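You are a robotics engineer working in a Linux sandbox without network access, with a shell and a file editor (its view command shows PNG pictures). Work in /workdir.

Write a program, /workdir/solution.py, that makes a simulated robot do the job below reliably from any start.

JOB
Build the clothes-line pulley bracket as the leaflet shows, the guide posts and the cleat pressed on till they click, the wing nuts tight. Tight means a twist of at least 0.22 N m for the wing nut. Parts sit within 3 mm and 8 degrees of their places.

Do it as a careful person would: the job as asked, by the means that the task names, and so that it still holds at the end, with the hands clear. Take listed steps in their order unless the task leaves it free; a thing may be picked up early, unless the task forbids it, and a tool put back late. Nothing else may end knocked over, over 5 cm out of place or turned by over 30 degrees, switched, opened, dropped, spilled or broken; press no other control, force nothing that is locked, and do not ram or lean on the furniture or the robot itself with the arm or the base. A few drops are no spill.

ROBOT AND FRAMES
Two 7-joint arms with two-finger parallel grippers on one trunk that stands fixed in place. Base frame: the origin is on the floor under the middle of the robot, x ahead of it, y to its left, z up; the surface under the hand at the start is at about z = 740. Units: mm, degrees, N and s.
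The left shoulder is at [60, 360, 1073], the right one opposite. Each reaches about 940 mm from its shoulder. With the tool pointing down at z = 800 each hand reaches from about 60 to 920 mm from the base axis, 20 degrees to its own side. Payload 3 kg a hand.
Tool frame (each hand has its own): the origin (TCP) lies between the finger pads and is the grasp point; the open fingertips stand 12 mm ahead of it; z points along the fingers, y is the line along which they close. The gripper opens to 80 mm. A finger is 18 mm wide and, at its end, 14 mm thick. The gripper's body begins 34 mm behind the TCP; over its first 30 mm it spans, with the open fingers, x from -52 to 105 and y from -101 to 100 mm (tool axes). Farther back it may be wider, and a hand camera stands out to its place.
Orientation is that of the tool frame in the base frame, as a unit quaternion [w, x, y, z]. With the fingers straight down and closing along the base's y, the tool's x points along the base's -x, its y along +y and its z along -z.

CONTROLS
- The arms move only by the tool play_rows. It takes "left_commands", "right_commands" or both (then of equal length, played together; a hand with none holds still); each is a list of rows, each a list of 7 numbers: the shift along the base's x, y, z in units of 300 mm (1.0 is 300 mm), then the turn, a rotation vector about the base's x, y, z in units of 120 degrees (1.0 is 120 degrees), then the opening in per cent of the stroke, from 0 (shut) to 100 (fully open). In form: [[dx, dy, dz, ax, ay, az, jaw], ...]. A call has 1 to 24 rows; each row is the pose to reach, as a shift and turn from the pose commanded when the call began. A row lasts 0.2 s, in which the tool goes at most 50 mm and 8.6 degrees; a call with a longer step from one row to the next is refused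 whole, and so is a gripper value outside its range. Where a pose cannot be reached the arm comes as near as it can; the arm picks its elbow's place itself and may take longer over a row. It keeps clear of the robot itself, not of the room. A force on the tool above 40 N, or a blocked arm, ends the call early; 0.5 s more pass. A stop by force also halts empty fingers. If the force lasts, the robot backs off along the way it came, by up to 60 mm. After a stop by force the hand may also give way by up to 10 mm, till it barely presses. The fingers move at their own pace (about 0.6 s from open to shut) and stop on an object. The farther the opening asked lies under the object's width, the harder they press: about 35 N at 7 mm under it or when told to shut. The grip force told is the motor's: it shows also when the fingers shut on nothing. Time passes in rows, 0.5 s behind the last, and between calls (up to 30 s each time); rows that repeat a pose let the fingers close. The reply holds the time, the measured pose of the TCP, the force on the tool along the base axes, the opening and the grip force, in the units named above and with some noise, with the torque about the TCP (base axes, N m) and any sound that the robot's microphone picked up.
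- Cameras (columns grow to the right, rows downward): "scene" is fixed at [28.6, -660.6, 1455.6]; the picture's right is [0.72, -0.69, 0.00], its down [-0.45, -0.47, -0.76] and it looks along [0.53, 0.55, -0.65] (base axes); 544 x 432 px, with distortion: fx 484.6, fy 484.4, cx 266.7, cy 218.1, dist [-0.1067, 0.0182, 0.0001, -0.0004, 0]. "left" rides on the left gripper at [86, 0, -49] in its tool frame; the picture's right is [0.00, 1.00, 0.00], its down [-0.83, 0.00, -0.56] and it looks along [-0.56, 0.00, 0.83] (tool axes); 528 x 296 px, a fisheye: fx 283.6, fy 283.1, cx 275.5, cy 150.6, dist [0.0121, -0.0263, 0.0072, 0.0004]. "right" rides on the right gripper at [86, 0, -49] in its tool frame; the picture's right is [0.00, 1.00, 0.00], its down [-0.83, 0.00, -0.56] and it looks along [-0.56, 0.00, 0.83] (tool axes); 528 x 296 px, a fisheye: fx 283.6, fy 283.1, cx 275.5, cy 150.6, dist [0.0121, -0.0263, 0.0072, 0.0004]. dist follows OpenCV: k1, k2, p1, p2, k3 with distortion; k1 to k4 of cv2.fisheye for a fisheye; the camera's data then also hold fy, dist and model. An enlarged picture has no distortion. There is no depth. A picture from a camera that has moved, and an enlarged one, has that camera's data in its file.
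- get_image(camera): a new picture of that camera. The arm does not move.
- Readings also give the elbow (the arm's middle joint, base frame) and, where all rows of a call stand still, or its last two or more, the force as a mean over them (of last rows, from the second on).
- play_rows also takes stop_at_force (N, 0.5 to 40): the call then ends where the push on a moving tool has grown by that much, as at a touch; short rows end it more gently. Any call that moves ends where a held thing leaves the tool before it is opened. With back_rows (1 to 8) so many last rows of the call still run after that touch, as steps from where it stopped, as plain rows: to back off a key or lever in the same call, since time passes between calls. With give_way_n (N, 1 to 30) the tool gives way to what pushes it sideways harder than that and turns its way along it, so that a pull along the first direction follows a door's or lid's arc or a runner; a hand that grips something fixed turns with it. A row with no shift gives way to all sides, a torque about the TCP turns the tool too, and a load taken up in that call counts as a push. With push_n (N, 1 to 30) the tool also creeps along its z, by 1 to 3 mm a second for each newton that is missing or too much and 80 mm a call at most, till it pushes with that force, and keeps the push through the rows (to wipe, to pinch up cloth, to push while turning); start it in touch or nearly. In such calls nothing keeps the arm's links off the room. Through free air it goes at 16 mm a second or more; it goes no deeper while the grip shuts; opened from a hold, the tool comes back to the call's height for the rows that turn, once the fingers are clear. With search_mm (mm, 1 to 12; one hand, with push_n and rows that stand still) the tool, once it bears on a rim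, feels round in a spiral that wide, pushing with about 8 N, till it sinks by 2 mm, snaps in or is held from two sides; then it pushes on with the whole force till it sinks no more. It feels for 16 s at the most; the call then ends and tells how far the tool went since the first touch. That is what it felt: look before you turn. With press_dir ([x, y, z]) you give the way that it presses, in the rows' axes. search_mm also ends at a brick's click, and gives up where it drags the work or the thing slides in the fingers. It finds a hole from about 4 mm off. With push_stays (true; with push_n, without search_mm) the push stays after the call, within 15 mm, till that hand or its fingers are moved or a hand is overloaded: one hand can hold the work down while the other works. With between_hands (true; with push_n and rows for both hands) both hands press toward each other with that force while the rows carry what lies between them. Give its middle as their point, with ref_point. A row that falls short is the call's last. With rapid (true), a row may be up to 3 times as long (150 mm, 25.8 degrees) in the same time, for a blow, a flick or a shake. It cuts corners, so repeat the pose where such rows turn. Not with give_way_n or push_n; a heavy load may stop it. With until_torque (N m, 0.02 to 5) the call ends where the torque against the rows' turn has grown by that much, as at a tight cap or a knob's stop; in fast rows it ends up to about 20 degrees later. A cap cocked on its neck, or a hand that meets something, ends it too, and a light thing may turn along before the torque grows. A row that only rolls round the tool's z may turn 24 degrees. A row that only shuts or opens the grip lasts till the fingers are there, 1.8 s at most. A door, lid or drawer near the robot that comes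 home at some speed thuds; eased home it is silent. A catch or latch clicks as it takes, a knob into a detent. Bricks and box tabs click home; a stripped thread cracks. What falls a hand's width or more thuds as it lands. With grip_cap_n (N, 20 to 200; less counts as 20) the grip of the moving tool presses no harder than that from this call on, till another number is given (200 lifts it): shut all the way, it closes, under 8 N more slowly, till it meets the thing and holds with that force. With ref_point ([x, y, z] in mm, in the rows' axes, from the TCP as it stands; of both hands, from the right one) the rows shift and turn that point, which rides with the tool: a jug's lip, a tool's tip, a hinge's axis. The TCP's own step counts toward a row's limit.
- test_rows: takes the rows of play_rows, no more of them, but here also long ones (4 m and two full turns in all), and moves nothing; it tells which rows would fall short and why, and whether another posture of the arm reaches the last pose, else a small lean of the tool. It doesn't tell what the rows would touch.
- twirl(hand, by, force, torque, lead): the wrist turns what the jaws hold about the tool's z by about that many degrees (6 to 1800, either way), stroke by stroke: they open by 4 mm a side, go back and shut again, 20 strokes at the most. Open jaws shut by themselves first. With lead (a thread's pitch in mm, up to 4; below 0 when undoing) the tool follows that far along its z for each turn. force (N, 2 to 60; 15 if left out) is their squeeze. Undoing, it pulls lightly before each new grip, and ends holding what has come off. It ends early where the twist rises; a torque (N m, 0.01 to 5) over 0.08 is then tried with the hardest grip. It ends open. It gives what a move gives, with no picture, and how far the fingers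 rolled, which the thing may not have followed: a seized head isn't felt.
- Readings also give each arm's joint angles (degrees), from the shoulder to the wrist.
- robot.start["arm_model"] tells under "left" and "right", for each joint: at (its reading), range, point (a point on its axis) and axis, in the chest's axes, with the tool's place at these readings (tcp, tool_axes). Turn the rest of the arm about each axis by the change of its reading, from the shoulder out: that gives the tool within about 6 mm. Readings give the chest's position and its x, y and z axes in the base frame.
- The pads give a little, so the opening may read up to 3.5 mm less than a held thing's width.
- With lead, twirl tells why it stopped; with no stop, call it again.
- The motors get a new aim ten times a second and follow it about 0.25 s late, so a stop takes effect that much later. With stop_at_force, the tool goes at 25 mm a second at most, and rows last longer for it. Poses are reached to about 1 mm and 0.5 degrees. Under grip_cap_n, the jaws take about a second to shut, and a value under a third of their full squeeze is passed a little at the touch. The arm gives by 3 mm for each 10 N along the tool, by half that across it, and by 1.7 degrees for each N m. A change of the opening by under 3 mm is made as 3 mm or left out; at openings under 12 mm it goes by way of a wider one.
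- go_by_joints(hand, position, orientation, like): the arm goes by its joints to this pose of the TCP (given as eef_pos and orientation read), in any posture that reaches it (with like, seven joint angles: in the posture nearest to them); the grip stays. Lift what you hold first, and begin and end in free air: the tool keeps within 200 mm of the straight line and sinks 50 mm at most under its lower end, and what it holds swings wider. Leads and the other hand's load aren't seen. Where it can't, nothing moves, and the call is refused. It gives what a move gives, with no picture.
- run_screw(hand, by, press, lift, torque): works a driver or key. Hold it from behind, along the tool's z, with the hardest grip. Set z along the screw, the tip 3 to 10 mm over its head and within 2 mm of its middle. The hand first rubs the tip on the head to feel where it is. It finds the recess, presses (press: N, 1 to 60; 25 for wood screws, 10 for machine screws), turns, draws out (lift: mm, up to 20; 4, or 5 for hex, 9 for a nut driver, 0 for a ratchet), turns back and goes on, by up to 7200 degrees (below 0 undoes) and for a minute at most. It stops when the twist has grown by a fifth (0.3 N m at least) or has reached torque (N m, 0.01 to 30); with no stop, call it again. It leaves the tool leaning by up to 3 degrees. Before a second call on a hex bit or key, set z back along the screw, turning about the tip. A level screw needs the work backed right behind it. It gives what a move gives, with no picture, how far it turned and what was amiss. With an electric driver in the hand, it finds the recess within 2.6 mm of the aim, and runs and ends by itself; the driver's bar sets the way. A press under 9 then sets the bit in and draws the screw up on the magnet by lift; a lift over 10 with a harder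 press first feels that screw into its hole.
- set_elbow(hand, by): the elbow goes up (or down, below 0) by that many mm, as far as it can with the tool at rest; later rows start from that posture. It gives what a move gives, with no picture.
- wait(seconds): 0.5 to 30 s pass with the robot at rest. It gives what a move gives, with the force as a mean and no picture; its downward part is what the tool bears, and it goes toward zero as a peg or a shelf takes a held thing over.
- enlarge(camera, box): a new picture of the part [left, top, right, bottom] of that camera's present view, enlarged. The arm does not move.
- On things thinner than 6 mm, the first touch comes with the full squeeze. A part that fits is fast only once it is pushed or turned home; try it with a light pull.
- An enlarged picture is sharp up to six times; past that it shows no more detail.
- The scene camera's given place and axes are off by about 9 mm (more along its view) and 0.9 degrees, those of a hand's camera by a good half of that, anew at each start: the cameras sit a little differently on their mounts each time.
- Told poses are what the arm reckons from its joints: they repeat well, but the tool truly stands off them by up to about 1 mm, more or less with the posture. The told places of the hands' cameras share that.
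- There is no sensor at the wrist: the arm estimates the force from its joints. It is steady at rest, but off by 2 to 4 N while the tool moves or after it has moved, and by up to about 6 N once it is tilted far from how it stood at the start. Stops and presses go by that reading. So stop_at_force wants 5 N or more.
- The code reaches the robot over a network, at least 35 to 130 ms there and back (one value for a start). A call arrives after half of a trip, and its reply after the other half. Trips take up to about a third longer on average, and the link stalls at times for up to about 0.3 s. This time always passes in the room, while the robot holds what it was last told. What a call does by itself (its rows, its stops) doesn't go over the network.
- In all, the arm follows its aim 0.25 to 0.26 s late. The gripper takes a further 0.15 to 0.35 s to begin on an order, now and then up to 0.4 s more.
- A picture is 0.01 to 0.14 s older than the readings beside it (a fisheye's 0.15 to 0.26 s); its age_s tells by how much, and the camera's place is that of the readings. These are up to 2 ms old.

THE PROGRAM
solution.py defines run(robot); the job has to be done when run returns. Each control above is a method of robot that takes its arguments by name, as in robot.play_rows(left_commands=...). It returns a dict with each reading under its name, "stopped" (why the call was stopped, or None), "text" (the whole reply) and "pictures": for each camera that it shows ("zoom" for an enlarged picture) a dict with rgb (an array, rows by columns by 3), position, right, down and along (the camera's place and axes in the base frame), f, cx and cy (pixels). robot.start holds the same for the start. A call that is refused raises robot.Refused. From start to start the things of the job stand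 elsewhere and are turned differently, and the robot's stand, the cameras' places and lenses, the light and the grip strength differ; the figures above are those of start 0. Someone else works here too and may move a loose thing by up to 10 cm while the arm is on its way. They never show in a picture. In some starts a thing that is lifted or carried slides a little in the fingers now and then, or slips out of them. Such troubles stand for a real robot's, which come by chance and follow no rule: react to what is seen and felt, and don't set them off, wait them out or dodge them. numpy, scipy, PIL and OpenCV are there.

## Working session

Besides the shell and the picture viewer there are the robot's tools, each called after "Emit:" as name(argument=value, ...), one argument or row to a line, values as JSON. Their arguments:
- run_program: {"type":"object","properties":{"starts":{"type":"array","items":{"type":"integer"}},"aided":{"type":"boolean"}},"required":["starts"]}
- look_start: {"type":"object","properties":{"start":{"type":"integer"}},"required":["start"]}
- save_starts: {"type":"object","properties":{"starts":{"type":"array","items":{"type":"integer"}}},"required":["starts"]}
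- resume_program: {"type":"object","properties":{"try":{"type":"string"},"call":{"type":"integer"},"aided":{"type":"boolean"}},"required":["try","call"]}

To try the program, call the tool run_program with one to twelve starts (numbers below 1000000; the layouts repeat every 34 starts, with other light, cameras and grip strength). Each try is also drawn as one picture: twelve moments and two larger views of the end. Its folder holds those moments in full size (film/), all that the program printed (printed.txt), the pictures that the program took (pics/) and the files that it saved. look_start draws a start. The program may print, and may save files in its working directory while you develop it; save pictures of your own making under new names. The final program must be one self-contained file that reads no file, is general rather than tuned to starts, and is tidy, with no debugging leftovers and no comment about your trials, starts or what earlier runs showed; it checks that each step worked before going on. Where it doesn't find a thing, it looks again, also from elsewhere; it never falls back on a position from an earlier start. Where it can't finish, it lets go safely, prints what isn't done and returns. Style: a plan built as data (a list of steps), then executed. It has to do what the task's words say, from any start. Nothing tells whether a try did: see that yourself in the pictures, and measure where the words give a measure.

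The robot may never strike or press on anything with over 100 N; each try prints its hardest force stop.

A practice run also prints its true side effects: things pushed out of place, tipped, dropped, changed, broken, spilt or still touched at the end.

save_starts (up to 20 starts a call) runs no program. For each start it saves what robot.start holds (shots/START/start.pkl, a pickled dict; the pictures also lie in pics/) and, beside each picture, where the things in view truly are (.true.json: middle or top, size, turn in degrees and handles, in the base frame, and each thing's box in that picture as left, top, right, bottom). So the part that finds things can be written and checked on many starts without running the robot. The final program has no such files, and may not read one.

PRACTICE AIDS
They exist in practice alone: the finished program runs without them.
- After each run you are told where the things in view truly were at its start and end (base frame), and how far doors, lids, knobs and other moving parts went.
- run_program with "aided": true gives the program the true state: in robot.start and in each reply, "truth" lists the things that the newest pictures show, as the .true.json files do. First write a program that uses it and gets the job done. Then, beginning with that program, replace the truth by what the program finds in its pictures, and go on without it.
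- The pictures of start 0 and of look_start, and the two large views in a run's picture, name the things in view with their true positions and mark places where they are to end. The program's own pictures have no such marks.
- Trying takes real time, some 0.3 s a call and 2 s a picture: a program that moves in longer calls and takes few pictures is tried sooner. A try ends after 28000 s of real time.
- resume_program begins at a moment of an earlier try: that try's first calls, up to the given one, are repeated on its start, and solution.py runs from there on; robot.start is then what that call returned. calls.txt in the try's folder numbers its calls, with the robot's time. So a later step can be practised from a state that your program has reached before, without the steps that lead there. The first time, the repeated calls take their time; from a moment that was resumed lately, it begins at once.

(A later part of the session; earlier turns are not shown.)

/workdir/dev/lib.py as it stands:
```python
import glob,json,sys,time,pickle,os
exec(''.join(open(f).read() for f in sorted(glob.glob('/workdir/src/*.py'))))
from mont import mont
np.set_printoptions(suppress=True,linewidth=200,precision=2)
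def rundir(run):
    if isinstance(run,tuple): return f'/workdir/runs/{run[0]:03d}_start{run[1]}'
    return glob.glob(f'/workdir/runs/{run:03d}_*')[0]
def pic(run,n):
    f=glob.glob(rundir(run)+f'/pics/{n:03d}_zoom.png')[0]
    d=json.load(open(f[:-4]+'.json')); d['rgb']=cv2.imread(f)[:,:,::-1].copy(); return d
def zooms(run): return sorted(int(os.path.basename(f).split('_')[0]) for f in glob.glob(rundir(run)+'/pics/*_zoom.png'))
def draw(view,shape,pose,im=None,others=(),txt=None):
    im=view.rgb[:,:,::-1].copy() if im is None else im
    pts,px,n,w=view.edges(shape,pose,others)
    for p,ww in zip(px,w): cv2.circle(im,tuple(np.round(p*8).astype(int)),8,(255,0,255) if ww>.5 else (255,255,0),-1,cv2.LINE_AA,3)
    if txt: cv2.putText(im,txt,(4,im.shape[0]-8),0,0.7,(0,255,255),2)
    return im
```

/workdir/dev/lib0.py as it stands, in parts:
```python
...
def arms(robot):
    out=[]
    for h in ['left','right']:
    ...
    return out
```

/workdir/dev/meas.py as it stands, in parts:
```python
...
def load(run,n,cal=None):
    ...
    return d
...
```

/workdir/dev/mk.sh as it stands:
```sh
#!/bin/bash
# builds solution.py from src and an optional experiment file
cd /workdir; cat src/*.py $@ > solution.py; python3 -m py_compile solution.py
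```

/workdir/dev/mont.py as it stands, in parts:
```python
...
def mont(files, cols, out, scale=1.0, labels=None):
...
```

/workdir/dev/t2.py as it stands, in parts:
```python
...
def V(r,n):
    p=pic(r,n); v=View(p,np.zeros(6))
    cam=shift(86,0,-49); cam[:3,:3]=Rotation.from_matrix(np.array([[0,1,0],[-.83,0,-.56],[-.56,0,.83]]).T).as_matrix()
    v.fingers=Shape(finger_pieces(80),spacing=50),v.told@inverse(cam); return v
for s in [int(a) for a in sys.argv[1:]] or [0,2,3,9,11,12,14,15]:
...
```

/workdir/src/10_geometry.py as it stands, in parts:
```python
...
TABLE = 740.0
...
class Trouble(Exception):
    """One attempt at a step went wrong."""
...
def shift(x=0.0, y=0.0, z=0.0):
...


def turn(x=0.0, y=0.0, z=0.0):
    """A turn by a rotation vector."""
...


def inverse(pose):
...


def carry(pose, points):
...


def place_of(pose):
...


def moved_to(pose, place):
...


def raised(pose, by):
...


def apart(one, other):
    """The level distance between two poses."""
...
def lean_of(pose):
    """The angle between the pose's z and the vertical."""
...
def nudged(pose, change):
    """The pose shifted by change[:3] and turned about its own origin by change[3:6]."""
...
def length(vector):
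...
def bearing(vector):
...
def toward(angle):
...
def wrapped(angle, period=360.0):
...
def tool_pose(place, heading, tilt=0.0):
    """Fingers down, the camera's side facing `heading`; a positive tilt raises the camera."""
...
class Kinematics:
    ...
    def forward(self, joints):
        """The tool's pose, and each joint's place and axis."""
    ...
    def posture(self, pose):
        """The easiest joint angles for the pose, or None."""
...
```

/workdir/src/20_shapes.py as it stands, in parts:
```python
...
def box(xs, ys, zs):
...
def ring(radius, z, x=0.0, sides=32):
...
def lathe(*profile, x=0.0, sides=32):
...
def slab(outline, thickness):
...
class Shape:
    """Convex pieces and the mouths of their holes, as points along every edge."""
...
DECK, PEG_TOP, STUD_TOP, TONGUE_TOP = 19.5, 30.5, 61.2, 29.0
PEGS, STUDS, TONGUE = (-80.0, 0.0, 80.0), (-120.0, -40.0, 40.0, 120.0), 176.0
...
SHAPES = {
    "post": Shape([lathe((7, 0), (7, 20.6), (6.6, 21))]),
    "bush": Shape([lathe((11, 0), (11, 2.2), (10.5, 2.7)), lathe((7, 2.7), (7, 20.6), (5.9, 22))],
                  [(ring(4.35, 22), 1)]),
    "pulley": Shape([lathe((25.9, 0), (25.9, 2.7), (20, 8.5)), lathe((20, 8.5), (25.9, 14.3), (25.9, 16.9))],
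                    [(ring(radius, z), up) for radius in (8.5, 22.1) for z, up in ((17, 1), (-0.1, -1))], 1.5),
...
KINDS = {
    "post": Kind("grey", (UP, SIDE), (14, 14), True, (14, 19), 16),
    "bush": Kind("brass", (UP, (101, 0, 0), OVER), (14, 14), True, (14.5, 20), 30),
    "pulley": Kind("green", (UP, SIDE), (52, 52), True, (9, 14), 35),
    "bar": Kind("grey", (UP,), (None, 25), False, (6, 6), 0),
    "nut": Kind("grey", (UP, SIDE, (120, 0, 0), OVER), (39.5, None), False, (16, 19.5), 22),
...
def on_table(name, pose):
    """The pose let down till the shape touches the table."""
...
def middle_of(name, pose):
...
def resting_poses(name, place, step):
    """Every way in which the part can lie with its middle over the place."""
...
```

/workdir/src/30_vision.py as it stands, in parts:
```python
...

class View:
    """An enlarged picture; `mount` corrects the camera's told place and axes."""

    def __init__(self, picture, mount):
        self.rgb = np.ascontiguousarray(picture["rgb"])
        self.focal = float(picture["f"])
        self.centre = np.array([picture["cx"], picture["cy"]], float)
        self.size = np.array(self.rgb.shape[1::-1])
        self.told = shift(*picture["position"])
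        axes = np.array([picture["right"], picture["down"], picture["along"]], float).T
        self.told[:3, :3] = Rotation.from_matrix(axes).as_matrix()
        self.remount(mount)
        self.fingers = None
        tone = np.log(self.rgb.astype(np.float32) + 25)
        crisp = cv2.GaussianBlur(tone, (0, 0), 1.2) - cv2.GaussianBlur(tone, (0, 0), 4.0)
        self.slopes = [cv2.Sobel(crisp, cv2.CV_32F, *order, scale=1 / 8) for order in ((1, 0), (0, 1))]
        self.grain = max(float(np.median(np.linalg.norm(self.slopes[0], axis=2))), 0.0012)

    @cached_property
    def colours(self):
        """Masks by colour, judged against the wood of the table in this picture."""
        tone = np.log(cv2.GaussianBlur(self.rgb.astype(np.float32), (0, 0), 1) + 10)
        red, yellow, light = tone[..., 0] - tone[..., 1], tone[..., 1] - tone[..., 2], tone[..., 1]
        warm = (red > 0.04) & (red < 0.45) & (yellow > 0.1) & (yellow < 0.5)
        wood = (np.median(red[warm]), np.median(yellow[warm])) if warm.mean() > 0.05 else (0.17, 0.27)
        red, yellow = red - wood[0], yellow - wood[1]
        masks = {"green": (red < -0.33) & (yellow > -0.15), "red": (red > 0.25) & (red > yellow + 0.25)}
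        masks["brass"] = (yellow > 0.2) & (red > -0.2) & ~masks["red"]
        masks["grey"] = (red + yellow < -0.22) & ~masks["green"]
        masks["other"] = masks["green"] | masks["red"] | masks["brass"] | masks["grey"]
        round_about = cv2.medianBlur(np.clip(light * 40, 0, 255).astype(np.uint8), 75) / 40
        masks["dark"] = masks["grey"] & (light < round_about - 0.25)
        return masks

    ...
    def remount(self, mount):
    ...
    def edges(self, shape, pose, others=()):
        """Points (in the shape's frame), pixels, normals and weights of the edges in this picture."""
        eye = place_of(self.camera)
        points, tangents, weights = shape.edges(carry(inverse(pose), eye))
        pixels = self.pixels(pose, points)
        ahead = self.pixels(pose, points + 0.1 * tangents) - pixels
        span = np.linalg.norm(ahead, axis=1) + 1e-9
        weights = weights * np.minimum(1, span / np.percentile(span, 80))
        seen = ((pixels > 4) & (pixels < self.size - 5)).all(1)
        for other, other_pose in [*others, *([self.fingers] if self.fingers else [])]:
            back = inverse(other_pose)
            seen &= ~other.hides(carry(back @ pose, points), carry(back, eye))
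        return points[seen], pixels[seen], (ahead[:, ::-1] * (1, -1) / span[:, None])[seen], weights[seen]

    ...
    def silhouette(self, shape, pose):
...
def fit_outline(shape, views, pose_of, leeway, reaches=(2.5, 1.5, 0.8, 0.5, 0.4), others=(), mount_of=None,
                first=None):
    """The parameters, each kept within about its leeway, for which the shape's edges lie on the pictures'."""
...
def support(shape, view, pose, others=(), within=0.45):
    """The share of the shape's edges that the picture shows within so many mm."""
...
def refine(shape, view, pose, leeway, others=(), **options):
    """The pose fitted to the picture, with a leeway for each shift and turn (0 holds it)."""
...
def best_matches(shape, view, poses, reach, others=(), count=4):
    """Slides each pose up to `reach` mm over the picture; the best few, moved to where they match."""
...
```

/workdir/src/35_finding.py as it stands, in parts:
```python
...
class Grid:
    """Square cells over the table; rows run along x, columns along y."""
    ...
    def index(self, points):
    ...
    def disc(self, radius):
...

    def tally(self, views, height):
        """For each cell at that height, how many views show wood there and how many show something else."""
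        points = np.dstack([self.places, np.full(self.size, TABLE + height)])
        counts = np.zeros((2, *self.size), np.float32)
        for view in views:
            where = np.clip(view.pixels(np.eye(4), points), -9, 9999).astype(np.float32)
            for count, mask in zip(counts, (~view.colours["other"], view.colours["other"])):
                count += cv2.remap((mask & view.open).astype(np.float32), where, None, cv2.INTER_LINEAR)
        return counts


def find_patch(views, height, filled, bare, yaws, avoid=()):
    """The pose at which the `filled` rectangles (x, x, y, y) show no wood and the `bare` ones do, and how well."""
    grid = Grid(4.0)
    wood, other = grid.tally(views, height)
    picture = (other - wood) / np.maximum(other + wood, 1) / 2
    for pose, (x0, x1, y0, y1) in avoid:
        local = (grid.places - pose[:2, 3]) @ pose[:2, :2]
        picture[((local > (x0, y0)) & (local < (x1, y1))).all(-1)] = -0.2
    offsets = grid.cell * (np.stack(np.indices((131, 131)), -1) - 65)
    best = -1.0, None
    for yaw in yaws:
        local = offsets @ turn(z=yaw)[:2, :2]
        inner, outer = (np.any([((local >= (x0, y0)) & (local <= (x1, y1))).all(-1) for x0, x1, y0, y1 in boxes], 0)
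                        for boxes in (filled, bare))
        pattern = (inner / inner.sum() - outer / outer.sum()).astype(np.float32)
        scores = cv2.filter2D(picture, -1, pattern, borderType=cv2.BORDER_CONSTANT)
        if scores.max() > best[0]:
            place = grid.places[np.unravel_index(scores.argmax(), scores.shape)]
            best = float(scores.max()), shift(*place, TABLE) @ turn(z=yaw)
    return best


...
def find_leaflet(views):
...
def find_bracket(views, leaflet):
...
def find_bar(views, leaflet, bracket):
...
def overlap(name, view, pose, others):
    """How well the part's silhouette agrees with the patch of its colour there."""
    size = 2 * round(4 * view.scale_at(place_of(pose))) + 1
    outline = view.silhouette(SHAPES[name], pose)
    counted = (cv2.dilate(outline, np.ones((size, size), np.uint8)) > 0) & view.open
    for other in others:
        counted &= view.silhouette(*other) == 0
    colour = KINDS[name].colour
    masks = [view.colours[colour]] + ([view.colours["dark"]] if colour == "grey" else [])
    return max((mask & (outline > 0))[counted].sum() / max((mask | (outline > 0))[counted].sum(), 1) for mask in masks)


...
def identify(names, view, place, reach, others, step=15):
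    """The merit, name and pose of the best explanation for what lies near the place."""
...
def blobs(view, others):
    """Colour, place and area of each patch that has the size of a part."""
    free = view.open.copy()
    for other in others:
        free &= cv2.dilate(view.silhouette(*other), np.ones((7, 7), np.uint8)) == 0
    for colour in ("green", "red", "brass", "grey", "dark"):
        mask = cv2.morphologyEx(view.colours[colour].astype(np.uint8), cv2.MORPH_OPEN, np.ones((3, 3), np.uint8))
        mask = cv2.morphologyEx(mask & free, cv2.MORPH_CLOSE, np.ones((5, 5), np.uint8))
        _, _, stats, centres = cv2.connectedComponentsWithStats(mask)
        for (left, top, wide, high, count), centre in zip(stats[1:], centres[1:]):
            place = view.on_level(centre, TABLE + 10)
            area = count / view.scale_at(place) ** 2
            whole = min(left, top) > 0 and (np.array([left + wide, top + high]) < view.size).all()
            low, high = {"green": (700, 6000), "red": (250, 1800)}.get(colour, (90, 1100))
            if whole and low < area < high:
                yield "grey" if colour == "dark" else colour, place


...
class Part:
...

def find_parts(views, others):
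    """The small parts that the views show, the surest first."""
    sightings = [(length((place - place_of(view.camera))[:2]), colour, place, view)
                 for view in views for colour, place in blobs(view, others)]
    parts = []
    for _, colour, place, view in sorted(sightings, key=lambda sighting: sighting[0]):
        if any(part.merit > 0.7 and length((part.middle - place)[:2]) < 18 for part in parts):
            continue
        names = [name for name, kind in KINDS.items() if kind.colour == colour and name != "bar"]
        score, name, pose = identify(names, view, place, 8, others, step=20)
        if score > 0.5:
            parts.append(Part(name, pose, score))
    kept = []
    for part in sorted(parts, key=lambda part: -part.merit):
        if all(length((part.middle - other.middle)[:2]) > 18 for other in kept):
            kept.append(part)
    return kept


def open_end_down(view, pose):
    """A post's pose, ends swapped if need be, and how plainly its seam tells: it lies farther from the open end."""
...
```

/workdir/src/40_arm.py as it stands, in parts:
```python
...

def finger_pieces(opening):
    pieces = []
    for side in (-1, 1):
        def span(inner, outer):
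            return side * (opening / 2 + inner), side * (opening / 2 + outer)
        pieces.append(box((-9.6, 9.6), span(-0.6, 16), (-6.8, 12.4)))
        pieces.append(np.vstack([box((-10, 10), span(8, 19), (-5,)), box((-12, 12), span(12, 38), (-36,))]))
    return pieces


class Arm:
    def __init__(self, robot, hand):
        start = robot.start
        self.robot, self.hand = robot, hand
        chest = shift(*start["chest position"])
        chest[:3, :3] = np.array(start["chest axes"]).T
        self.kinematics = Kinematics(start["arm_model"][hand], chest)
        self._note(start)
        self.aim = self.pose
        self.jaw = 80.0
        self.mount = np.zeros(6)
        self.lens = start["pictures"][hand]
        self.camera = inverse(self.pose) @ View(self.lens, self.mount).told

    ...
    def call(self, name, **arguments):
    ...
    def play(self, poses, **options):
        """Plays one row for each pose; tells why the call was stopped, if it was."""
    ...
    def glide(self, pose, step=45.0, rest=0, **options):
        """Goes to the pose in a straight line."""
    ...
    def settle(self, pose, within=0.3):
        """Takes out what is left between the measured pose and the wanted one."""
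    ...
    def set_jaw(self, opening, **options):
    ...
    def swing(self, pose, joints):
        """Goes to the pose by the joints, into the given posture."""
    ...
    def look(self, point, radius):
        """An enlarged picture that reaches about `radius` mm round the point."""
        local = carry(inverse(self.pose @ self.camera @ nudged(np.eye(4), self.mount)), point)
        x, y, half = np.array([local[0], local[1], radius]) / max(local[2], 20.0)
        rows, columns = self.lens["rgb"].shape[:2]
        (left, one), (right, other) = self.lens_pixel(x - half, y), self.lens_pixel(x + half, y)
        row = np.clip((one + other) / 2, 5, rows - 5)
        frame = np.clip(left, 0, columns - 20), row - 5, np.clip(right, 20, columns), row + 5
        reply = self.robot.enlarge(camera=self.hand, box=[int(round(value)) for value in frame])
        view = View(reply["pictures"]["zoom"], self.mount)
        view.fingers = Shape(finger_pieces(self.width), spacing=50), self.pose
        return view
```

```bash
cd /workdir; python3 - <<'E'
s=open('src/30_vision.py').read()
s=s.replace('''        round_about = cv2.medianBlur''','''        masks["wood"] = ~masks["other"] & (light > np.median(light[warm] if warm.any() else light) - 0.55)
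        round_about = cv2.medianBlur''')
s=s.replace('''    @cached_property
    def open(self):
        """Where the fingers are not in the way."""
        covered = self.silhouette(*self.fingers) if self.fingers else np.zeros(self.rgb.shape[:2], np.uint8)
        return cv2.dilate(covered, np.ones((25, 25), np.uint8)) == 0
''','''    def beside(self, others, margin=4):
        """Where neither the fingers nor these things are in the way."""
        free = np.ones(self.rgb.shape[:2], bool)
        for thing, pixels in [*((other, margin) for other in others), (self.fingers, 12)]:
            free &= cv2.dilate(self.silhouette(*thing), np.ones((2 * pixels + 1,) * 2, np.uint8)) == 0
        return free
''')
s=s.replace("def __init__(self, picture, mount):","def __init__(self, picture, mount, fingers):").replace("self.fingers = None","self.fingers = fingers")
s=s.replace("[*others, *([self.fingers] if self.fingers else [])]","[*others, self.fingers]")
s=s.replace('''        self.told = shift(*picture["position"])
        axes = np.array([picture["right"], picture["down"], picture["along"]], float).T
        self.told[:3, :3] = Rotation.from_matrix(axes).as_matrix()
''','''        self.told = camera_pose(picture)
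''')
s=s.replace('''class View:''','''def camera_pose(picture):
    pose = shift(*picture["position"])
    axes = np.array([picture["right"], picture["down"], picture["along"]], float).T
    pose[:3, :3] = Rotation.from_matrix(axes).as_matrix()
    return pose


class View:''')
open('src/30_vision.py','w').write(s)

s=open('src/35_finding.py').read()
s=s.replace("def tally(self, views, height):","def tally(self, views, height, others=()):")
s=s.replace('''            for count, mask in zip(counts, (~view.colours["other"], view.colours["other"])):
                count += cv2.remap((mask & view.open).astype(np.float32), where, None, cv2.INTER_LINEAR)''','''            free = view.beside(others, 8)
            for count, colour in zip(counts, ("wood", "other")):
                count += cv2.remap((view.colours[colour] & free).astype(np.float32), where, None, cv2.INTER_LINEAR)''')
s=s.replace("picture = (other - wood) / np.maximum(other + wood, 1) / 2","picture = np.where(other + wood > 0, (other - wood) / np.maximum(other + wood, 1) / 2, -0.1)\n    picture = picture.astype(np.float32)")
s=s.replace('''    counted = (cv2.dilate(outline, np.ones((size, size), np.uint8)) > 0) & view.open
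    for other in others:
        counted &= view.silhouette(*other) == 0
''','''    counted = (cv2.dilate(outline, np.ones((size, size), np.uint8)) > 0) & view.beside(others, 0)
''')
s=s.replace('''    free = view.open.copy()
    for other in others:
        free &= cv2.dilate(view.silhouette(*other), np.ones((7, 7), np.uint8)) == 0
''','''    free = view.beside(others)
''')
s=s.replace('''def find_parts(views, others):
    """The small parts that the views show, the surest first."""
    sightings = [(length((place - place_of(view.camera))[:2]), colour, place, view)
                 for view in views for colour, place in blobs(view, others)]''','''def find_parts(views, others, possible):
    """The small parts that the views show at possible places, the surest first."""
    sightings = [(length((place - place_of(view.camera))[:2]), colour, place, view)
                 for view in views for colour, place in blobs(view, others) if possible(place)]''')
open('src/35_finding.py','w').write(s)

s=open('src/40_arm.py').read()
i=s.index("def finger_pieces"); j=s.index("class Arm:")
s=s[:i]+'''def skin(corners, spacing):
    """Points all over the hull of the corners."""
    points = []
    for triangle in corners[ConvexHull(corners).simplices]:
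        count = math.ceil(max(length(side) for side in triangle - np.roll(triangle, 1, axis=0)) / spacing * 2)
        shares = np.array([(a, b, count - a - b) for a in range(count + 1) for b in range(count + 1 - a)])
        points.append(shares @ triangle / count)
    points = np.vstack(points)
    _, firsts = np.unique(np.round(points / spacing), axis=0, return_index=True)
    return np.vstack([corners, points[firsts]])


FINGER = [box((-9, 9), (0, 15), (-6, 12)), np.vstack([box((-10, 10), (8, 18), (-5,)), box((-12, 12), (12, 38), (-36,))])]
FINGER_SKIN = np.vstack([skin(piece, 4) for piece in FINGER])
HAND_SKIN = np.vstack([
    skin(np.vstack([box((-30, 30), (-101, 101), (-34,)), box((-52, 52), (-101, 101), (-45, -115))]), 9),
    skin(slab([(70, -56), (91, -44), (101, -53), (106, -62), (118, -80), (90, -100), (40, -115)], 46), 9),
    skin(np.vstack([lathe((58, -115), (58, -275), sides=12), lathe((70, -130), (70, -200), x=20, sides=12)]), 25),
])


def both_fingers(points, opening):
    one = points + (0, opening / 2, 0)
    return [one, one * (1, -1, 1)]


@lru_cache(maxsize=None)
def fingers_shape(opening):
    """The fingers, a little too large, for hiding what lies behind them."""
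    grown = [piece + 0.6 * np.sign(piece - piece.mean(0)) for piece in FINGER]
    return Shape([side for piece in grown for side in both_fingers(piece, opening)], spacing=50)


@lru_cache(maxsize=None)
def hand_skin(opening):
    return np.vstack([HAND_SKIN, *both_fingers(FINGER_SKIN, opening)])


def floor_for(tilt):
    """The lowest height of the TCP at which a hand with this tilt stays off the table."""
    return TABLE + 1.2 - carry(tool_pose((0, 0, 0), 0, tilt), hand_skin(0))[:, 2].min()


'''+s[j:]
s=s.replace("View(self.lens, self.mount).told","camera_pose(self.lens)")
s=s.replace('''        view = View(reply["pictures"]["zoom"], self.mount)
        view.fingers = Shape(finger_pieces(self.width), spacing=50), self.pose
        return view''','''        return View(reply["pictures"]["zoom"], self.mount, (fingers_shape(round(self.width)), self.pose))''')
s=s.replace("self.robot, self.hand = robot, hand","self.robot, self.hand = robot, hand\n        self.side = 1 if hand == \"left\" else -1")
open('src/40_arm.py','w').write(s)
E
cat > src/50_world.py <<'E'


# ---------------------------------------------------------------- what stands where

class World:
    """The things on the table, and from them a map of heights that the hand has to stay above."""

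    def __init__(self):
        self.grid = Grid(2.0)
        self.leaflet = self.bracket = self.rest = None
        self.loose = []
        self.fitted = []
        self.table = np.ones(self.grid.size, bool)
        self.clutter = np.zeros(self.grid.size, bool)
        self.bare = np.zeros(self.grid.size, bool)

    def things(self, without=None):
        """Shapes and poses of all that is known."""
        named = [("leaflet", self.leaflet), ("bracket", self.bracket), ("rest", self.rest),
                 *((step.name, self.bracket @ step.seat) for step in self.fitted),
                 *((part.name, part.pose) for part in self.loose if part is not without)]
        return [(SHAPES[name], pose) for name, pose in named if pose is not None]

    def around(self, place, radius, without=None):
        """The known things that come within the radius of the place, and so may hide it."""
        def near(shape, pose):
            local = carry(inverse(pose), place)
            return length(local - np.clip(local, shape.corners.min(0), shape.corners.max(0))) < radius
        return [thing for thing in self.things(without) if near(*thing)]

    def read_table(self, views):
        """Finds the table's outline and what unknown things stand on it."""
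        grid = self.grid
        wood, other = grid.tally(views, 0, self.things())
        plain = cv2.morphologyEx((wood > 0.5).astype(np.uint8), cv2.MORPH_OPEN, grid.disc(20))
        _, labels, stats, _ = cv2.connectedComponentsWithStats(plain)
        large = 1 + np.flatnonzero(stats[1:, cv2.CC_STAT_AREA] * grid.cell ** 2 > 150 ** 2)
        if not len(large):
            raise Trouble("the table was not seen")
        outline = cv2.convexHull(cv2.findNonZero(np.isin(labels, large).astype(np.uint8)))
        table = cv2.fillConvexPoly(np.zeros(grid.size, np.uint8), outline, 1)
        strange = ((other > 0.5) & (wood < 0.5)).astype(np.uint8)
        self.table = table > 0
        self.clutter = cv2.morphologyEx(strange, cv2.MORPH_OPEN, grid.disc(4)) & table > 0
        self.bare = cv2.erode(table, grid.disc(50)) > 0

    def could_hold_part(self, place):
        """True on the table, but not behind the leaflet's face or amid unknown things."""
        local = carry(inverse(self.leaflet), place)
        rim = self.grid.index(place + ring(38, 0))
        return (self.table[self.grid.index(place)] and not (local[0] > 0 and abs(local[1]) < 213)
                and self.clutter[rim].mean() < 0.6)

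    def heights(self, without=None):
        grid = self.grid
        heights = np.where(self.clutter, 46, 0).astype(np.float32)
        for part in self.loose:
            heights[np.linalg.norm(grid.places - part.middle[:2], axis=2) < 55] = 0
        for shape, pose in self.things(without):
            if shape is SHAPES["leaflet"]:
                continue
            for piece in shape.pieces:
                corners = carry(pose, piece)
                outline = cv2.convexHull(np.stack(grid.index(corners)[::-1], -1).astype(np.int32))
                covered = cv2.fillConvexPoly(np.zeros(grid.size, np.uint8), outline, 1) > 0
                heights[covered] = np.maximum(heights[covered], corners[:, 2].max() - TABLE)
        if self.leaflet is not None:
            depth, across = np.moveaxis((grid.places - self.leaflet[:2, 3]) @ self.leaflet[:2, :2], -1, 0)
            behind = (depth > -2) & (depth < 200) & (np.abs(across) < 213)
            heights[behind] = np.minimum(8 + 1.9 * depth[behind], 310)
        return Heights(grid, cv2.dilate(heights, grid.disc(4)) + TABLE)


@dataclass
class Heights:
    grid: Grid
    tops: np.ndarray

    def gap(self, points):
        """How far the lowest of the points stays above the things; the bare table asks for less room."""
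        tops = self.tops[self.grid.index(points)]
        return float((points[:, 2] - tops - np.where(tops > TABLE, 3, 0)).min())

    def hand_gap(self, pose, opening):
        return self.gap(carry(pose, hand_skin(round(opening))))

    def arm_gap(self, arm, joints, opening):
        pose, points, _ = arm.kinematics.forward(joints)
        forearm = [points[5] + share * (points[3] - points[5]) + ring(70, -50, sides=8) for share in (0, 0.3, 0.6)]
        return min(self.hand_gap(pose, opening), self.gap(np.vstack(forearm)))

    @cached_property
    def room(self):
        """For each cell, the distance to the nearest thing."""
        return self.grid.cell * cv2.distanceTransform((self.tops <= TABLE).astype(np.uint8), cv2.DIST_L2, 3)


# ---------------------------------------------------------------- choosing grips and places

CRUISE = TABLE + 150


@dataclass
class Reach:
    """A pose of a hand, with the postures at it and straight above it at cruising height."""
    arm: Arm
    pose: np.ndarray
    joints: np.ndarray
    above: np.ndarray

    @property
    def strain(self):
        return max(self.arm.kinematics.strain(joints) for joints in (self.joints, self.above))


def cruising(pose):
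    return raised(pose, max(0.0, CRUISE - pose[2, 3]))


def reach_for(arm, pose, opening, heights):
    """None unless the hand can come down to the pose without touching anything."""
    if heights.hand_gap(pose, opening) < 0:
        return None
    joints = arm.kinematics.posture(pose)
    above = None if joints is None else arm.kinematics.solve(cruising(pose), joints, relax=False)
    if above is None or min(joints[3], above[3]) < 38 or heights.arm_gap(arm, joints, opening) < -0.5:
        return None
    return Reach(arm, pose, joints, above)


def easiest(options, enough=4):
    """Of (cost, Reach or None, ...) tuples in rising cost, the best among the first few that can be reached."""
    found = []
    for option in options:
        if option[1] is not None:
            found.append(option)
            if len(found) >= enough:
                break
    return min(found, key=lambda option: option[0] + option[1].strain, default=None)


@dataclass
class Grip:
    pose: np.ndarray
    heading: float
    tilt: float
    width: float
    held: np.ndarray        # the part's pose in the tool's frame

    @property
    def opening(self):
        return self.width + 16


def grip_at(name, pose, heading, tilt, width):
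    kind = KINDS[name]
    waist = kind.waists[0] if lean_of(pose) < 45 else kind.waists[1] if lean_of(pose) < 150 else 7
    tool = tool_pose(carry(pose, (0, 0, waist)), heading, tilt) @ shift(z=-3)
    tool = raised(tool, max(0.0, floor_for(tilt) - tool[2, 3]))
    return Grip(tool, heading, tilt, width, inverse(tool) @ pose)


def grips_on(name, pose, tilts):
    """Every grip with level jaws on the part."""
    kind = KINDS[name]
    if not kind.round:
        closings = [(bearing(pose[:3, axis]), width) for axis, width in enumerate(kind.widths) if width]
    elif abs(pose[2, 2]) > 0.9:
        closings = [(angle, kind.widths[0]) for angle in range(0, 180, 15)]
    else:
        closings = [(bearing(pose[:3, 2]) + 90, kind.widths[0])]
    return [grip_at(name, pose, wrapped(closing + side), tilt, width)
            for tilt in tilts for closing, width in closings for side in (-90, 90)]


def turns_left(name, pose):
    """The quarter turns that the part is from standing upright."""
    lean = lean_of(pose)
    if name == "pulley":
        lean = min(lean, 180 - lean)
    return 0 if lean <= KINDS[name].steady + 1 else 1 if lean < 125 else 2


def awkward(arm, pose):
    """A quick guess at how hard the pose is for the arm."""
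    wrist = place_of(pose) - 207 * pose[:3, 2] - arm.kinematics.shoulder
    roll = abs(wrapped(bearing(pose[:3, 0]) - bearing(wrist) - 180))
    return 0.2 * max(0.0, length(wrist) - 650) + 0.08 * roll


def easiest_grip(arms, grips, heights, enough=4):
    """The (cost, Reach, Grip) that suits one of the arms best."""
    pairs = sorted(((awkward(arm, grip.pose) + 0.3 * abs(grip.tilt), arm, grip) for arm in arms for grip in grips),
                   key=lambda pair: pair[0])
    return easiest(((cost, reach_for(arm, grip.pose, grip.opening, heights), grip) for cost, arm, grip in pairs), enough)


def setting_down(name, grip, tilt):
    """The tool's pose over the origin, heading 0, for letting go at that tilt; and how far the part then falls."""
    tool = tool_pose((0, 0, 0), 0, tilt)
    part = tool @ grip.held
    tool = shift(*(place_of(on_table(name, part)) - place_of(part) - middle_of(name, part) * (1, 1, 0))) @ tool
    fall = max(0.0, floor_for(tilt) - tool[2, 3])
    return raised(tool, fall), fall


def tilt_for_turning(name, grip):
    """The tilt that brings the part a quarter turn nearer to upright, or None."""
    goal = turns_left(name, grip.pose @ grip.held) - 1
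    options = []
    for tilt in range(-27, 61):
        tool, fall = setting_down(name, grip, tilt)
        lean = lean_of(tool @ grip.held)
        off = abs(lean - 90) if goal else min(lean, 180 - lean) if name == "pulley" else lean
        if off <= (25 if goal else KINDS[name].steady) and fall <= (9 if goal else 0.5):
            options.append((off + 2 * fall + 0.6 * max(0, tilt - 56), tilt))
    return min(options)[1] if options and goal >= 0 else None


def settled(name, pose):
    """The resting pose that the part falls into from this one."""
    poses = resting_poses(name, middle_of(name, pose), 5)
    axes = [2] if KINDS[name].round else [0, 2]
    return max(poses, key=lambda rest: rest[:3, 2] @ pose[:3, 2] + abs(rest[:3, axes[0]] @ pose[:3, axes[0]]))
E
cat > src/60_shop.py <<'E'


# ---------------------------------------------------------------- the worker

class Worker:
    def __init__(self, robot):
        self.robot = robot
        self.arms = [Arm(robot, "left"), Arm(robot, "right")]
        self.world = World()
        self.active = None
        self.surveys = 0

    # -------- getting about

    def rise(self, arm):
        """Straight up to cruising height."""
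        if arm.aim[2, 3] < CRUISE - 1 and arm.glide(cruising(arm.aim)):
            raise Trouble("the hand was held back on its way up")

    def way_is_free(self, arm, start, end, heights):
        gaps = [heights.arm_gap(arm, start + share * (end - start), 80) for share in np.linspace(0, 1, 25)]
        return min(gaps) >= min(30, gaps[0] - 3, gaps[-1] - 3)

    def move(self, arm, pose, joints):
        """Up to cruising height and over to the pose, round the leaflet if need be."""
        self.rise(arm)
        if length(place_of(pose) - place_of(arm.aim)) < 30 and np.abs(joints - arm.joints).max() < 15:
            stopped = arm.glide(pose, rest=1)
        else:
            heights, solve = self.world.heights(), arm.kinematics.solve
            first, last = (shift(-120, 0, 90) @ end for end in (arm.aim, pose))
            first, last = (first, solve(first, arm.joints)), (last, solve(last, joints))
            middle = tool_pose((480, 150 * arm.side, CRUISE + 120), 180)
            middle = middle, arm.kinematics.posture(middle)
            for stops in ([], [first], [last], [first, last], [first, middle, last]):
                stops = [stop for stop in stops if stop[1] is not None] + [(pose, joints)]
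                postures = [arm.joints] + [stop[1] for stop in stops]
                if all(self.way_is_free(arm, *pair, heights) for pair in zip(postures, postures[1:])):
                    break
            stopped = any(arm.swing(*stop) for stop in stops)
        if stopped or length(place_of(pose) - place_of(arm.pose)) > 5:
            raise Trouble("the hand did not get through")

    def park(self, arm):
        pose = tool_pose((330, 520 * arm.side, 1080), 180)
        self.move(arm, pose, arm.kinematics.posture(pose))

    def go(self, arm, pose, joints):
        """Moves the arm, with the other one out of its way."""
        if self.active is not arm:
            self.park(self.arms[arm is self.arms[0]])
            self.active = arm
        self.move(arm, pose, joints)

    def go_above(self, reach):
        self.go(reach.arm, cruising(reach.pose), reach.above)

    # -------- looking

    def viewpoint(self, arms, place, headings):
        """A pose at cruising height from which the place is well in view."""
        heights, options = self.world.heights(), []
        for arm in arms:
            inward = toward(bearing(arm.kinematics.shoulder - place))
            for rank, heading in enumerate(headings):
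                for back, lift in ((0, 0), (40, 0), (80, 0), (120, 30), (170, 70)):
                    pose = tool_pose(np.r_[(place + back * inward)[:2], CRUISE + lift], heading)
                    x, y, z = carry(inverse(pose @ arm.camera), place)
                    if abs(x) < 0.6 * z and -0.42 * z < y < 0.3 * z:
                        cost = awkward(arm, pose) + 0.3 * back + 4 * rank + 25 * (arm is not self.active)
                        options.append((cost, arm, pose))
        best = easiest(((cost, reach_for(arm, pose, 80, heights)) for cost, arm, pose in
                        sorted(options, key=lambda option: option[0])), enough=2)
        if best is None:
            raise Trouble("no hand can look there")
        return best[1]

    def look_from_above(self, arms, place, radius, headings=(180, 150, -150, 110, -110, 70, -70)):
        reach = self.viewpoint(arms, place, headings)
        self.go_above(reach)
        return reach.arm.look(place, radius)

    def overview(self):
        """Pictures of the whole table from high up, each time from other places; by arm."""
        dx, dy = ((0, 0), (-40, 70), (20, -70), (-20, 20))[self.surveys % 4]
        self.surveys += 1
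        views = {}
        for arm in sorted(self.arms, key=lambda arm: arm is not self.active):
            middle = 30 + 250 * arm.side + dy
            views[arm] = []
            for x, tilt, far in ((560, 28, 510), (650, 5, 800)):
                pose = tool_pose((x + dx, middle, 1110), 180, tilt)
                self.go(arm, pose, arm.kinematics.posture(pose))
                views[arm] += [arm.look((far, middle + across, TABLE), 240) for across in (-165, 165)]
        return views

    def read_overview(self, views, parts=True):
        world, views = self.world, [view for some in views.values() for view in some]
        world.leaflet = find_leaflet(views)
        bracket = find_bracket(views, world.leaflet)
        if world.bracket is None or apart(bracket, world.bracket) > 12:
            world.bracket = bracket
        world.loose = []
        if not any(step.name == "bar" for step in world.fitted):
            bar = find_bar(views, world.leaflet, world.bracket)
            if bar is not None:
                world.loose.append(Part("bar", bar))
                world.rest = raised(bar, -14) if bar[2, 3] > TABLE + 7 else world.rest
        if parts:
            world.read_table(views)
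            world.loose += find_parts(views, world.things(), world.could_hold_part)
            world.read_table(views)

    def calibrate(self, arm, bar):
        """Looks at both ends of the keeper bar, with the hand turned different ways."""
        own = toward(bearing(bar.pose[:3, 0])) * np.sign(bar.pose[1, 0]) * arm.side
        views = []
        for along, heading in ((-85, 180), (-60, -110), (85, -110), (85, 180), (85, 80)):
            headings = [arm.side * (heading + change) for change in (0, 20, -20, 40, -40, 70, -70)]
            views.append(self.look_from_above([arm], bar.middle + along * own, 85, headings))
        arm.mount, bar.pose = calibrate(views, bar.pose)

    def get_ready(self):
        """Surveys the table and learns how each hand's camera really sits."""
        views = self.overview()
        self.read_overview(views, parts=False)
        bars = [part for part in self.world.loose if part.name == "bar"]
        if not bars:
            raise Trouble("the keeper bar was not seen")
        for arm in sorted(self.arms, key=lambda arm: arm is not self.active):
            self.calibrate(arm, bars[0])
            for view in views[arm]:
                view.remount(arm.mount)
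        self.read_overview(views)

    def measure(self, arm, part, reach):
        """Looks at the part from where the hand is; False if it is not there."""
        size = np.ptp(SHAPES[part.name].corners, axis=0).max() / 2
        view = arm.look(part.middle, size + reach + 14)
        others = self.world.around(part.middle, 70, without=part)
        score, _, pose = identify([part.name], view, part.middle, reach, others)
        if score < 0.6:
            return False
        if part.name == "post":
            pose, _ = open_end_down(arm.look(middle_of("post", pose), 24), pose)
        part.pose, part.merit = pose, score
        return True

    def locate(self, name, near, part=None):
        """A loose part of that name, freshly measured from close by."""
        world = self.world
        for surveyed in range(4):
            if surveyed:
                self.read_overview(self.overview())
            candidates = [other for other in world.loose if other.name == name]
            candidates.sort(key=lambda other: (other is not part, other.merit < 0.68,
                                               turns_left(name, other.pose) * 300 + length(other.middle - near)))
            for candidate in candidates:
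                self.go_above(self.viewpoint(self.arms, candidate.middle, (180, 150, -150, 110, -110)))
                if self.measure(self.active, candidate, 14):
                    return candidate
                world.loose.remove(candidate)
        raise Trouble(f"no {name} was found")

    # -------- gripping and setting down

    def lower(self, arm, pose, slow=24.0, force=7.0):
        """Straight down to the pose, feeling its way at the end; True if it met something."""
        if arm.aim[2, 3] > pose[2, 3] + slow + 1 and arm.glide(raised(pose, slow), rest=1):
            return True
        arm.settle(moved_to(pose, np.r_[pose[:2, 3], arm.aim[2, 3]]))
        return bool(arm.glide(pose, step=2.5, stop_at_force=force))

    def pick(self, part, reach, grip):
        """Takes the part, after a last look from straight above the grip; gives the grip as made."""
        arm = reach.arm
        arm.jaw = grip.opening
        self.go_above(reach)
        before = part.pose
        if not self.measure(arm, part, 8) or part.pose[:3, 2] @ before[:3, 2] < 0.9:
            raise Trouble(f"the {part.name} is not where it was")
        heading = grip.heading
        if not (KINDS[part.name].round and abs(part.pose[2, 2]) > 0.9):
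            heading = min((other.heading for other in grips_on(part.name, part.pose, [0])),
                          key=lambda other: abs(wrapped(other - grip.heading)))
        grip = grip_at(part.name, part.pose, heading, grip.tilt, grip.width)
        arm.set_jaw(grip.opening)
        if self.lower(arm, grip.pose) and arm.pose[2, 3] > grip.pose[2, 3] + 2:
            raise Trouble(f"the fingers met something over the {part.name}")
        arm.set_jaw(0)
        if not self.holds(arm, grip):
            arm.set_jaw(grip.opening)
            raise Trouble(f"the fingers did not get the {part.name}")
        self.world.loose.remove(part)
        self.rise(arm)
        return grip

    @staticmethod
    def holds(arm, grip):
        return grip.width - 4.5 < arm.width < grip.width + 1.5

    def put(self, part, reach, grip):
        arm = reach.arm
        self.go_above(reach)
        if not self.holds(arm, grip):
            raise Trouble(f"the {part.name} slipped out")
        self.lower(arm, raised(reach.pose, -0.3), force=6)
        part.pose = settled(part.name, arm.pose @ grip.held)
        self.world.loose.append(part)
        arm.set_jaw(grip.opening)
        self.rise(arm)

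    def reaches_for_fitting(self, step, arm, heights):
        """The easiest way for the arm to fit the step's part, or None."""
        grips = grips_on(step.name, self.world.bracket @ step.seat, [0])
        grips = [grip for grip in grips if heights.hand_gap(grip.pose, grip.opening) >= 0]
        return easiest_grip([arm], grips, heights)

    def place_for(self, part, arm, grip, tilt, fitters, heights):
        """Where the arm can set the part down at that tilt, so that the next grip will be easy."""
        world, name = self.world, part.name
        low, _ = setting_down(name, grip, tilt)
        standing = turns_left(name, low @ grip.held) == 0
        size = np.ptp(SHAPES[name].corners, axis=0).max() / 2
        places = world.grid.places[::12, ::12].reshape(-1, 2)
        cells = world.grid.index(places)
        roomy = world.bare[cells] & (heights.room[cells] > size + 32)
        options = []
        for place, room in zip(places[roomy], heights.room[cells][roomy]):
            beyond = min(length(place - other.kinematics.shoulder[:2]) for other in fitters) - 700
            cost = (0.03 * length(place - part.middle[:2]) + 0.02 * length(place - world.bracket[:2, 3])
                    + 0.3 * max(0.0, size + 70 - room) + min(max(0.0, beyond), 90.0))
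            for heading in range(0, 360, 30):
                pose = shift(*place) @ turn(z=heading) @ low
                options.append((cost + awkward(arm, pose), pose))

        def checked(pose):
            reach = reach_for(arm, pose, grip.opening, heights)
            if reach and not standing:
                next_grips = self.turning_grips(name, settled(name, pose @ grip.held))
                return reach if easiest_grip(self.arms, next_grips, heights, 1) else None
            return reach

        options.sort(key=lambda option: option[0])
        return easiest(((cost, checked(pose)) for cost, pose in options[:2500]), enough=6)

    @staticmethod
    def turning_grips(name, pose):
        tilts = (-20, -27, -14) if turns_left(name, pose) == 1 else (55, 45)
        return [grip for grip in grips_on(name, pose, tilts) if tilt_for_turning(name, grip) is not None]

    def rehandle(self, part, fitters):
        """Turns the part toward upright, or else brings it to a place where it is easier to take."""
        heights = self.world.heights(without=part)
        turning = self.turning_grips(part.name, part.pose) if turns_left(part.name, part.pose) else []
        carrying = grips_on(part.name, part.pose, (0, -10, 15, -20, 30, 45, 54))
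        for grips in (turning, carrying):
            plans = []
            for arm in self.arms:
                taking = easiest_grip([arm], grips, heights)
                if taking:
                    grip = taking[2]
                    tilt = tilt_for_turning(part.name, grip) if grips is turning else grip.tilt
                    leaving = self.place_for(part, arm, grip, tilt, fitters, heights)
                    if leaving:
                        cost = sum(option[0] + option[1].strain for option in (taking, leaving))
                        plans.append((cost + 10 * (arm is not self.active), taking[1], grip, leaving[1]))
            if plans:
                _, taking, grip, leaving = min(plans, key=lambda plan: plan[0])
                return self.put(part, leaving, self.pick(part, taking, grip))
        raise Trouble(f"no hand can take the {part.name}")

    def fetch(self, step):
        """Gets a part upright into a hand that can fit it; gives the part, the grip and the way to fit it."""
        world, part = self.world, None
        heights = world.heights()
        ways = {arm: self.reaches_for_fitting(step, arm, heights) for arm in self.arms}
        fitters = [arm for arm in self.arms if ways[arm]]
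        if not fitters:
            raise Trouble(f"no hand reaches the {step.name}'s place")
        for _ in range(6):
            part = self.locate(step.name, place_of(world.bracket @ step.seat), part)
            if turns_left(part.name, part.pose) == 0:
                heights, grips = world.heights(without=part), grips_on(part.name, part.pose, [0])
                options = [(option[0] + option[1].strain + ways[arm][1].strain + 10 * (arm is not self.active), option)
                           for arm in fitters for option in [easiest_grip([arm], grips, heights)] if option]
                if options:
                    _, reach, grip = min(options, key=lambda option: option[0])[1]
                    return part, self.pick(part, reach, grip), ways[reach.arm][1]
            self.rehandle(part, fitters)
        raise Trouble(f"the {step.name} could not be made ready")
E
cat > src/70_fitting.py <<'E'

    # -------- fitting

    def measure_bracket(self, arm, x, held=()):
        world = self.world
        place = carry(world.bracket, (x, 0, 35))
        view = arm.look(place, 75)
        shape = assembly(tuple(world.fitted))
        guess = best_matches(shape, view, [world.bracket], 12, held, count=1)[0]
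        fits = [refine(shape, view, pose, (3, 3, 0, 0, 0, 1.5), held) for pose in (world.bracket, guess)]
        pose = max(fits, key=lambda fit: support(shape, view, fit, held))
        if support(shape, view, pose, held) < 0.5:
            raise Trouble("the bracket is not where it was")
        world.bracket = pose
        return view


@dataclass(frozen=True)
class Step:
    name: str
    x: float            # along the bracket
    z: float            # of the part's foot when it is home
    entry: float        # of the top of what it goes onto
    finish: str
    yaw: float = 0.0

    @property
    def seat(self):
        return shift(self.x, 0, self.z) @ turn(z=self.yaw)


@lru_cache(maxsize=2)
def assembly(steps):
    """The bracket with these steps done; nuts are left out, as their wings may stand any way."""
    fitted = [carry(step.seat, piece) for step in steps if step.name != "nut" for piece in SHAPES[step.name].pieces]
    return Shape(SHAPES["bracket"].pieces + fitted, spacing=1.5)


PLAN = [
    *[Step("post", x, DECK, PEG_TOP, "press") for x in PEGS],
    *[Step("bush", x, DECK, STUD_TOP, "lay") for x in STUDS],
    *[Step("pulley", x, DECK + 2.7, STUD_TOP, "lay") for x in STUDS],
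    Step("bar", 0, DECK + 22, STUD_TOP, "lay"),
    *[Step("nut", x, DECK + 30, STUD_TOP, "tighten") for x in STUDS],
    Step("cleat", TONGUE, DECK, TONGUE_TOP, "press", 90),
]
E
cat > dev/log.py <<'E'

import time as _time
class Logged:
    """dev proxy: logs every call"""
    def __init__(self,robot,n=0): self._r=robot; self.start=robot.start; self.Refused=robot.Refused; self.n=n; self.t=0
    def __getattr__(self,name):
        if name.startswith('_'): raise AttributeError(name)
        f=getattr(self._r,name)
        def g(**k):
            self.n+=1
            try: r=f(**k)
            except self.Refused as e:
                note(f'   #{self.n} {name} REFUSED {e}'); raise
            self.t=r.get('time',self.t)
            h=k.get('hand') or k.get('camera') or ('left' if 'left_commands' in k else 'right')
            if name!='enlarge':
                o={a:b for a,b in k.items() if not a.endswith('commands') and a not in('hand','like','orientation','position')}
                rows=k.get(h+'_commands')
                snd=[l for l in r['text'].split('\n') if not l.startswith(('left_','right_','time','chest','truth','stopped'))]
                note(f"   #{self.n} {r['time']:.1f} {h[0]} {name[:4]}{len(rows) if rows else ''} {o or ''} p={r[h+'_eef_pos']} F={r[h+'_force']} M={r[h+'_moment'][2]} w={r[h+'_gripper_width']} g={r[h+'_grip_force']} {r['stopped'] or ''} {' '.join(snd)[:300]}")
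            else: note(f'   #{self.n} zoom {h}')
            return r
        return g
def note(*a):
    with open('log.txt','a') as f: print(*a,file=f)
def pz(p): return '(%.1f,%.1f,%.1f|yaw%.1f lean%.1f to%.0f)'%(*place_of(p),bearing(p[:3,0]),lean_of(p),bearing(p[:3,2]))
E
cat > dev/exp2.py <<'E'

def trial_fit(W,step,part,grip,way):
    arm=way.arm; world=W.world
    W.go_above(way)
    held=[(SHAPES[step.name],arm.pose@grip.held)]
    b0=world.bracket
    v=W.measure_bracket(arm,step.x,held); note('bracket',pz(b0),pz(world.bracket),support(assembly(tuple(world.fitted)),v,world.bracket,held))
    def goal(): return world.bracket@inverse(b0)@way.pose
    def inhand():
        p=arm.pose@grip.held; v=arm.look(middle_of(step.name,p),45)
        x=fit_outline(SHAPES[step.name],[v],lambda x:arm.pose@nudged(grip.held,np.array([x[0],x[1],x[2],0,x[3],0])),[2,1,.5,2])
        note('inhand',x.round(2),support(SHAPES[step.name],v,arm.pose@nudged(grip.held,np.array([x[0],x[1],x[2],0,x[3],0]))))
    inhand()
    arm.glide(raised(goal(),step.entry-step.z+22),rest=1)
    held=[(SHAPES[step.name],arm.pose@grip.held)]; b1=world.bracket
    v=W.measure_bracket(arm,step.x,held); note('bracket',pz(world.bracket),support(assembly(tuple(world.fitted)),v,world.bracket,held))
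    world.bracket=b1
    g=goal(); note('goal',pz(g))
    s=W.lower(arm,raised(g,-2),slow=step.entry-step.z+6,force=7)
    note('above goal',arm.pose[2,3]-g[2,3])
    arm.call('wait',seconds=0.5)
    if step.finish=='press':
        for n in (15,28):
            arm.play([arm.aim]*8,push_n=n); note('above goal',arm.pose[2,3]-g[2,3])
    inhand()
    arm.set_jaw(grip.opening); W.rise(arm); world.fitted.append(step)
    v=W.measure_bracket(arm,step.x); note('bracket',pz(world.bracket))
def run(robot):
    robot=Logged(robot); W=Worker(robot)
    W.get_ready(); note('mounts',[a.mount.round(2) for a in W.arms]); note('bracket',pz(W.world.bracket))
    for p in W.world.loose: note(p.name,round(p.merit,2),pz(p.pose))
    for step in PLAN[:2]+PLAN[3:5]+PLAN[7:9]:
        note('STEP',step)
        try:
            part,grip,way=W.fetch(step); trial_fit(W,step,part,grip,way)
        except Trouble as e:
            note('TROUBLE',e); print('TROUBLE',step.name,e); a=W.active; a.set_jaw(60); W.rise(a)
    print('done',robot.t)
E
bash dev/mk.sh dev/log.py dev/exp2.py; sed -i 's/Shape(finger_pieces(80),spacing=50),v.told@inverse(cam)/XX/' dev/t2.py; cat >> dev/lib.py <<'E'
CAM=shift(86,0,-49); CAM[:3,:3]=Rotation.from_matrix(np.array([[0,1,0],[-.83,0,-.56],[-.56,0,.83]]).T).as_matrix()
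def VW(r,n,mount=np.zeros(6),opening=80):
    p=pic(r,n); return View(p,np.array(mount,float),(fingers_shape(opening),camera_pose(p)@inverse(CAM)))
def g(im): return (255*(im/255.)**0.6).astype(np.uint8)
E
cd dev; cat > t3.py <<'E'
from lib import *
exec(open('log.py').read())
class Fake:
    Refused=KeyError
    def __init__(s,n): s.start=pickle.load(open(f'/workdir/shots/{n}/start.pkl','rb'))
CAL=pickle.load(open('cal8.pkl','rb'))
ims=[]
for s in [int(a) for a in sys.argv[1:]]:
    r=(8,s); z=zooms(r); W=Worker(Fake(s)); t0=time.time()
    views={a:[VW(r,n,CAL[s,h]) for n in ids] for a,h,ids in zip(W.arms,'LR',(z[:4],z[8:12]))}
    W.read_overview(views); w=W.world
    print(s,round(time.time()-t0,1),' '.join(sorted('%s:%.2f'%(p.name,p.merit) for p in w.loose)))
    H=w.heights(); im=cv2.applyColorMap(np.clip((H.tops-TABLE)*3,0,255).astype(np.uint8),cv2.COLORMAP_JET); im[~w.table]//=3; ims.append(im[::-1,::-1][90:520].copy())
    W.pick=lambda part,reach,grip:(print('    take',reach.arm.hand,'h%.0f t%.0f strain%.0f'%(grip.heading,grip.tilt,reach.strain),end=' '),grip)[1]
    W.put=lambda part,reach,grip:print('put',pz(reach.pose),'strain%.0f lean%.0f'%(reach.strain,lean_of(reach.pose@grip.held)),end=' ')
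    for p in w.loose:
        if turns_left(p.name,p.pose) and p.merit>.68:
            t0=time.time(); print(p.name,p.middle[:2].round(),'to%.0f'%bearing(p.pose[:3,2]),end='')
            try: W.rehandle(p,W.arms)
            except Trouble as e: print(e)
            print(round(time.time()-t0,1))
mont(ims,2,'a.png',.9)
E
python3 t3.py 2 14
```

```text
2 10.3 bar:1.00 bush:0.82 bush:0.83 bush:0.85 bush:0.86 cleat:0.84 nut:0.76 nut:0.79 nut:0.82 nut:0.85 post:0.72 post:0.74 post:0.90 pulley:0.80 pulley:0.84 pulley:0.91 pulley:0.94
post [610. 196.] to78    take left h78 t-20 strain9 put (369.7,56.7,762.6|yaw150.0 lean121.0 to150) strain2 lean11 0.4
nut [748. -29.] to-66no hand can take the nut
0.3
cleat [ 729. -155.] to-16    take right h164 t-10 strain3 put (417.9,-25.8,754.6|yaw-120.0 lean170.0 to60) strain24 lean90 1.7
nut [ 757. -386.] to85    take right h85 t-14 strain23 put (367.2,-178.2,763.7|yaw-150.0 lean120.0 to-150) strain0 lean16 0.4
nut [ 672. -418.] to-112    take right h-112 t0 strain0 put (499.0,-372.0,753.2|yaw180.0 lean180.0 to0) strain13 lean90 0.9
nut [ 853. -328.] to-15no hand can take the nut
0.3
post [732. 363.] to-49    take left h131 t0 strain0 put (659.4,343.8,753.2|yaw150.0 lean180.0 to0) strain0 lean90 1.2
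post [739. 306.] to150    take left h150 t-20 strain18 put (369.7,56.7,762.6|yaw150.0 lean121.0 to150) strain2 lean11 0.5
14 9.3 bar:1.00 bush:0.77 bush:0.81 bush:0.82 bush:0.90 cleat:0.91 nut:0.77 nut:0.78 nut:0.82 nut:0.83 post:0.58 post:0.70 post:0.80 post:0.85 pulley:0.86 pulley:0.88 pulley:0.92 pulley:0.94
cleat [ 872. -198.] to-164    take right h-164 t-20 strain1 put (416.9,-105.2,768.3|yaw-150.0 lean120.0 to-150) strain1 lean10 0.4
post [729. 401.] to-142    take left h-142 t-20 strain19 put (559.3,377.7,762.6|yaw-120.0 lean121.0 to-120) strain7 lean11 0.5
nut [640. -67.] to83    take left h83 t-14 strain4 put (365.8,56.8,763.7|yaw120.0 lean120.0 to120) strain2 lean16 0.6
nut [ 714. -187.] to153    take right h153 t-14 strain8 put (415.2,-130.2,763.7|yaw-150.0 lean120.0 to-150) strain0 lean16 0.7
post [858. 361.] to148    take left h148 t-20 strain4 put (559.3,377.7,762.6|yaw-120.0 lean121.0 to-120) strain7 lean11 0.5
nut [789.  83.] to-74no hand can take the nut
0.3
nut [813.  23.] to159    take left h159 t-20 strain1 put (366.6,55.6,763.1|yaw120.0 lean121.0 to120) strain2 lean11 0.5
post [586. 274.] to148    take left h148 t0 strain1 put (595.5,420.0,753.2|yaw180.0 lean180.0 to0) strain0 lean90 2.3
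```

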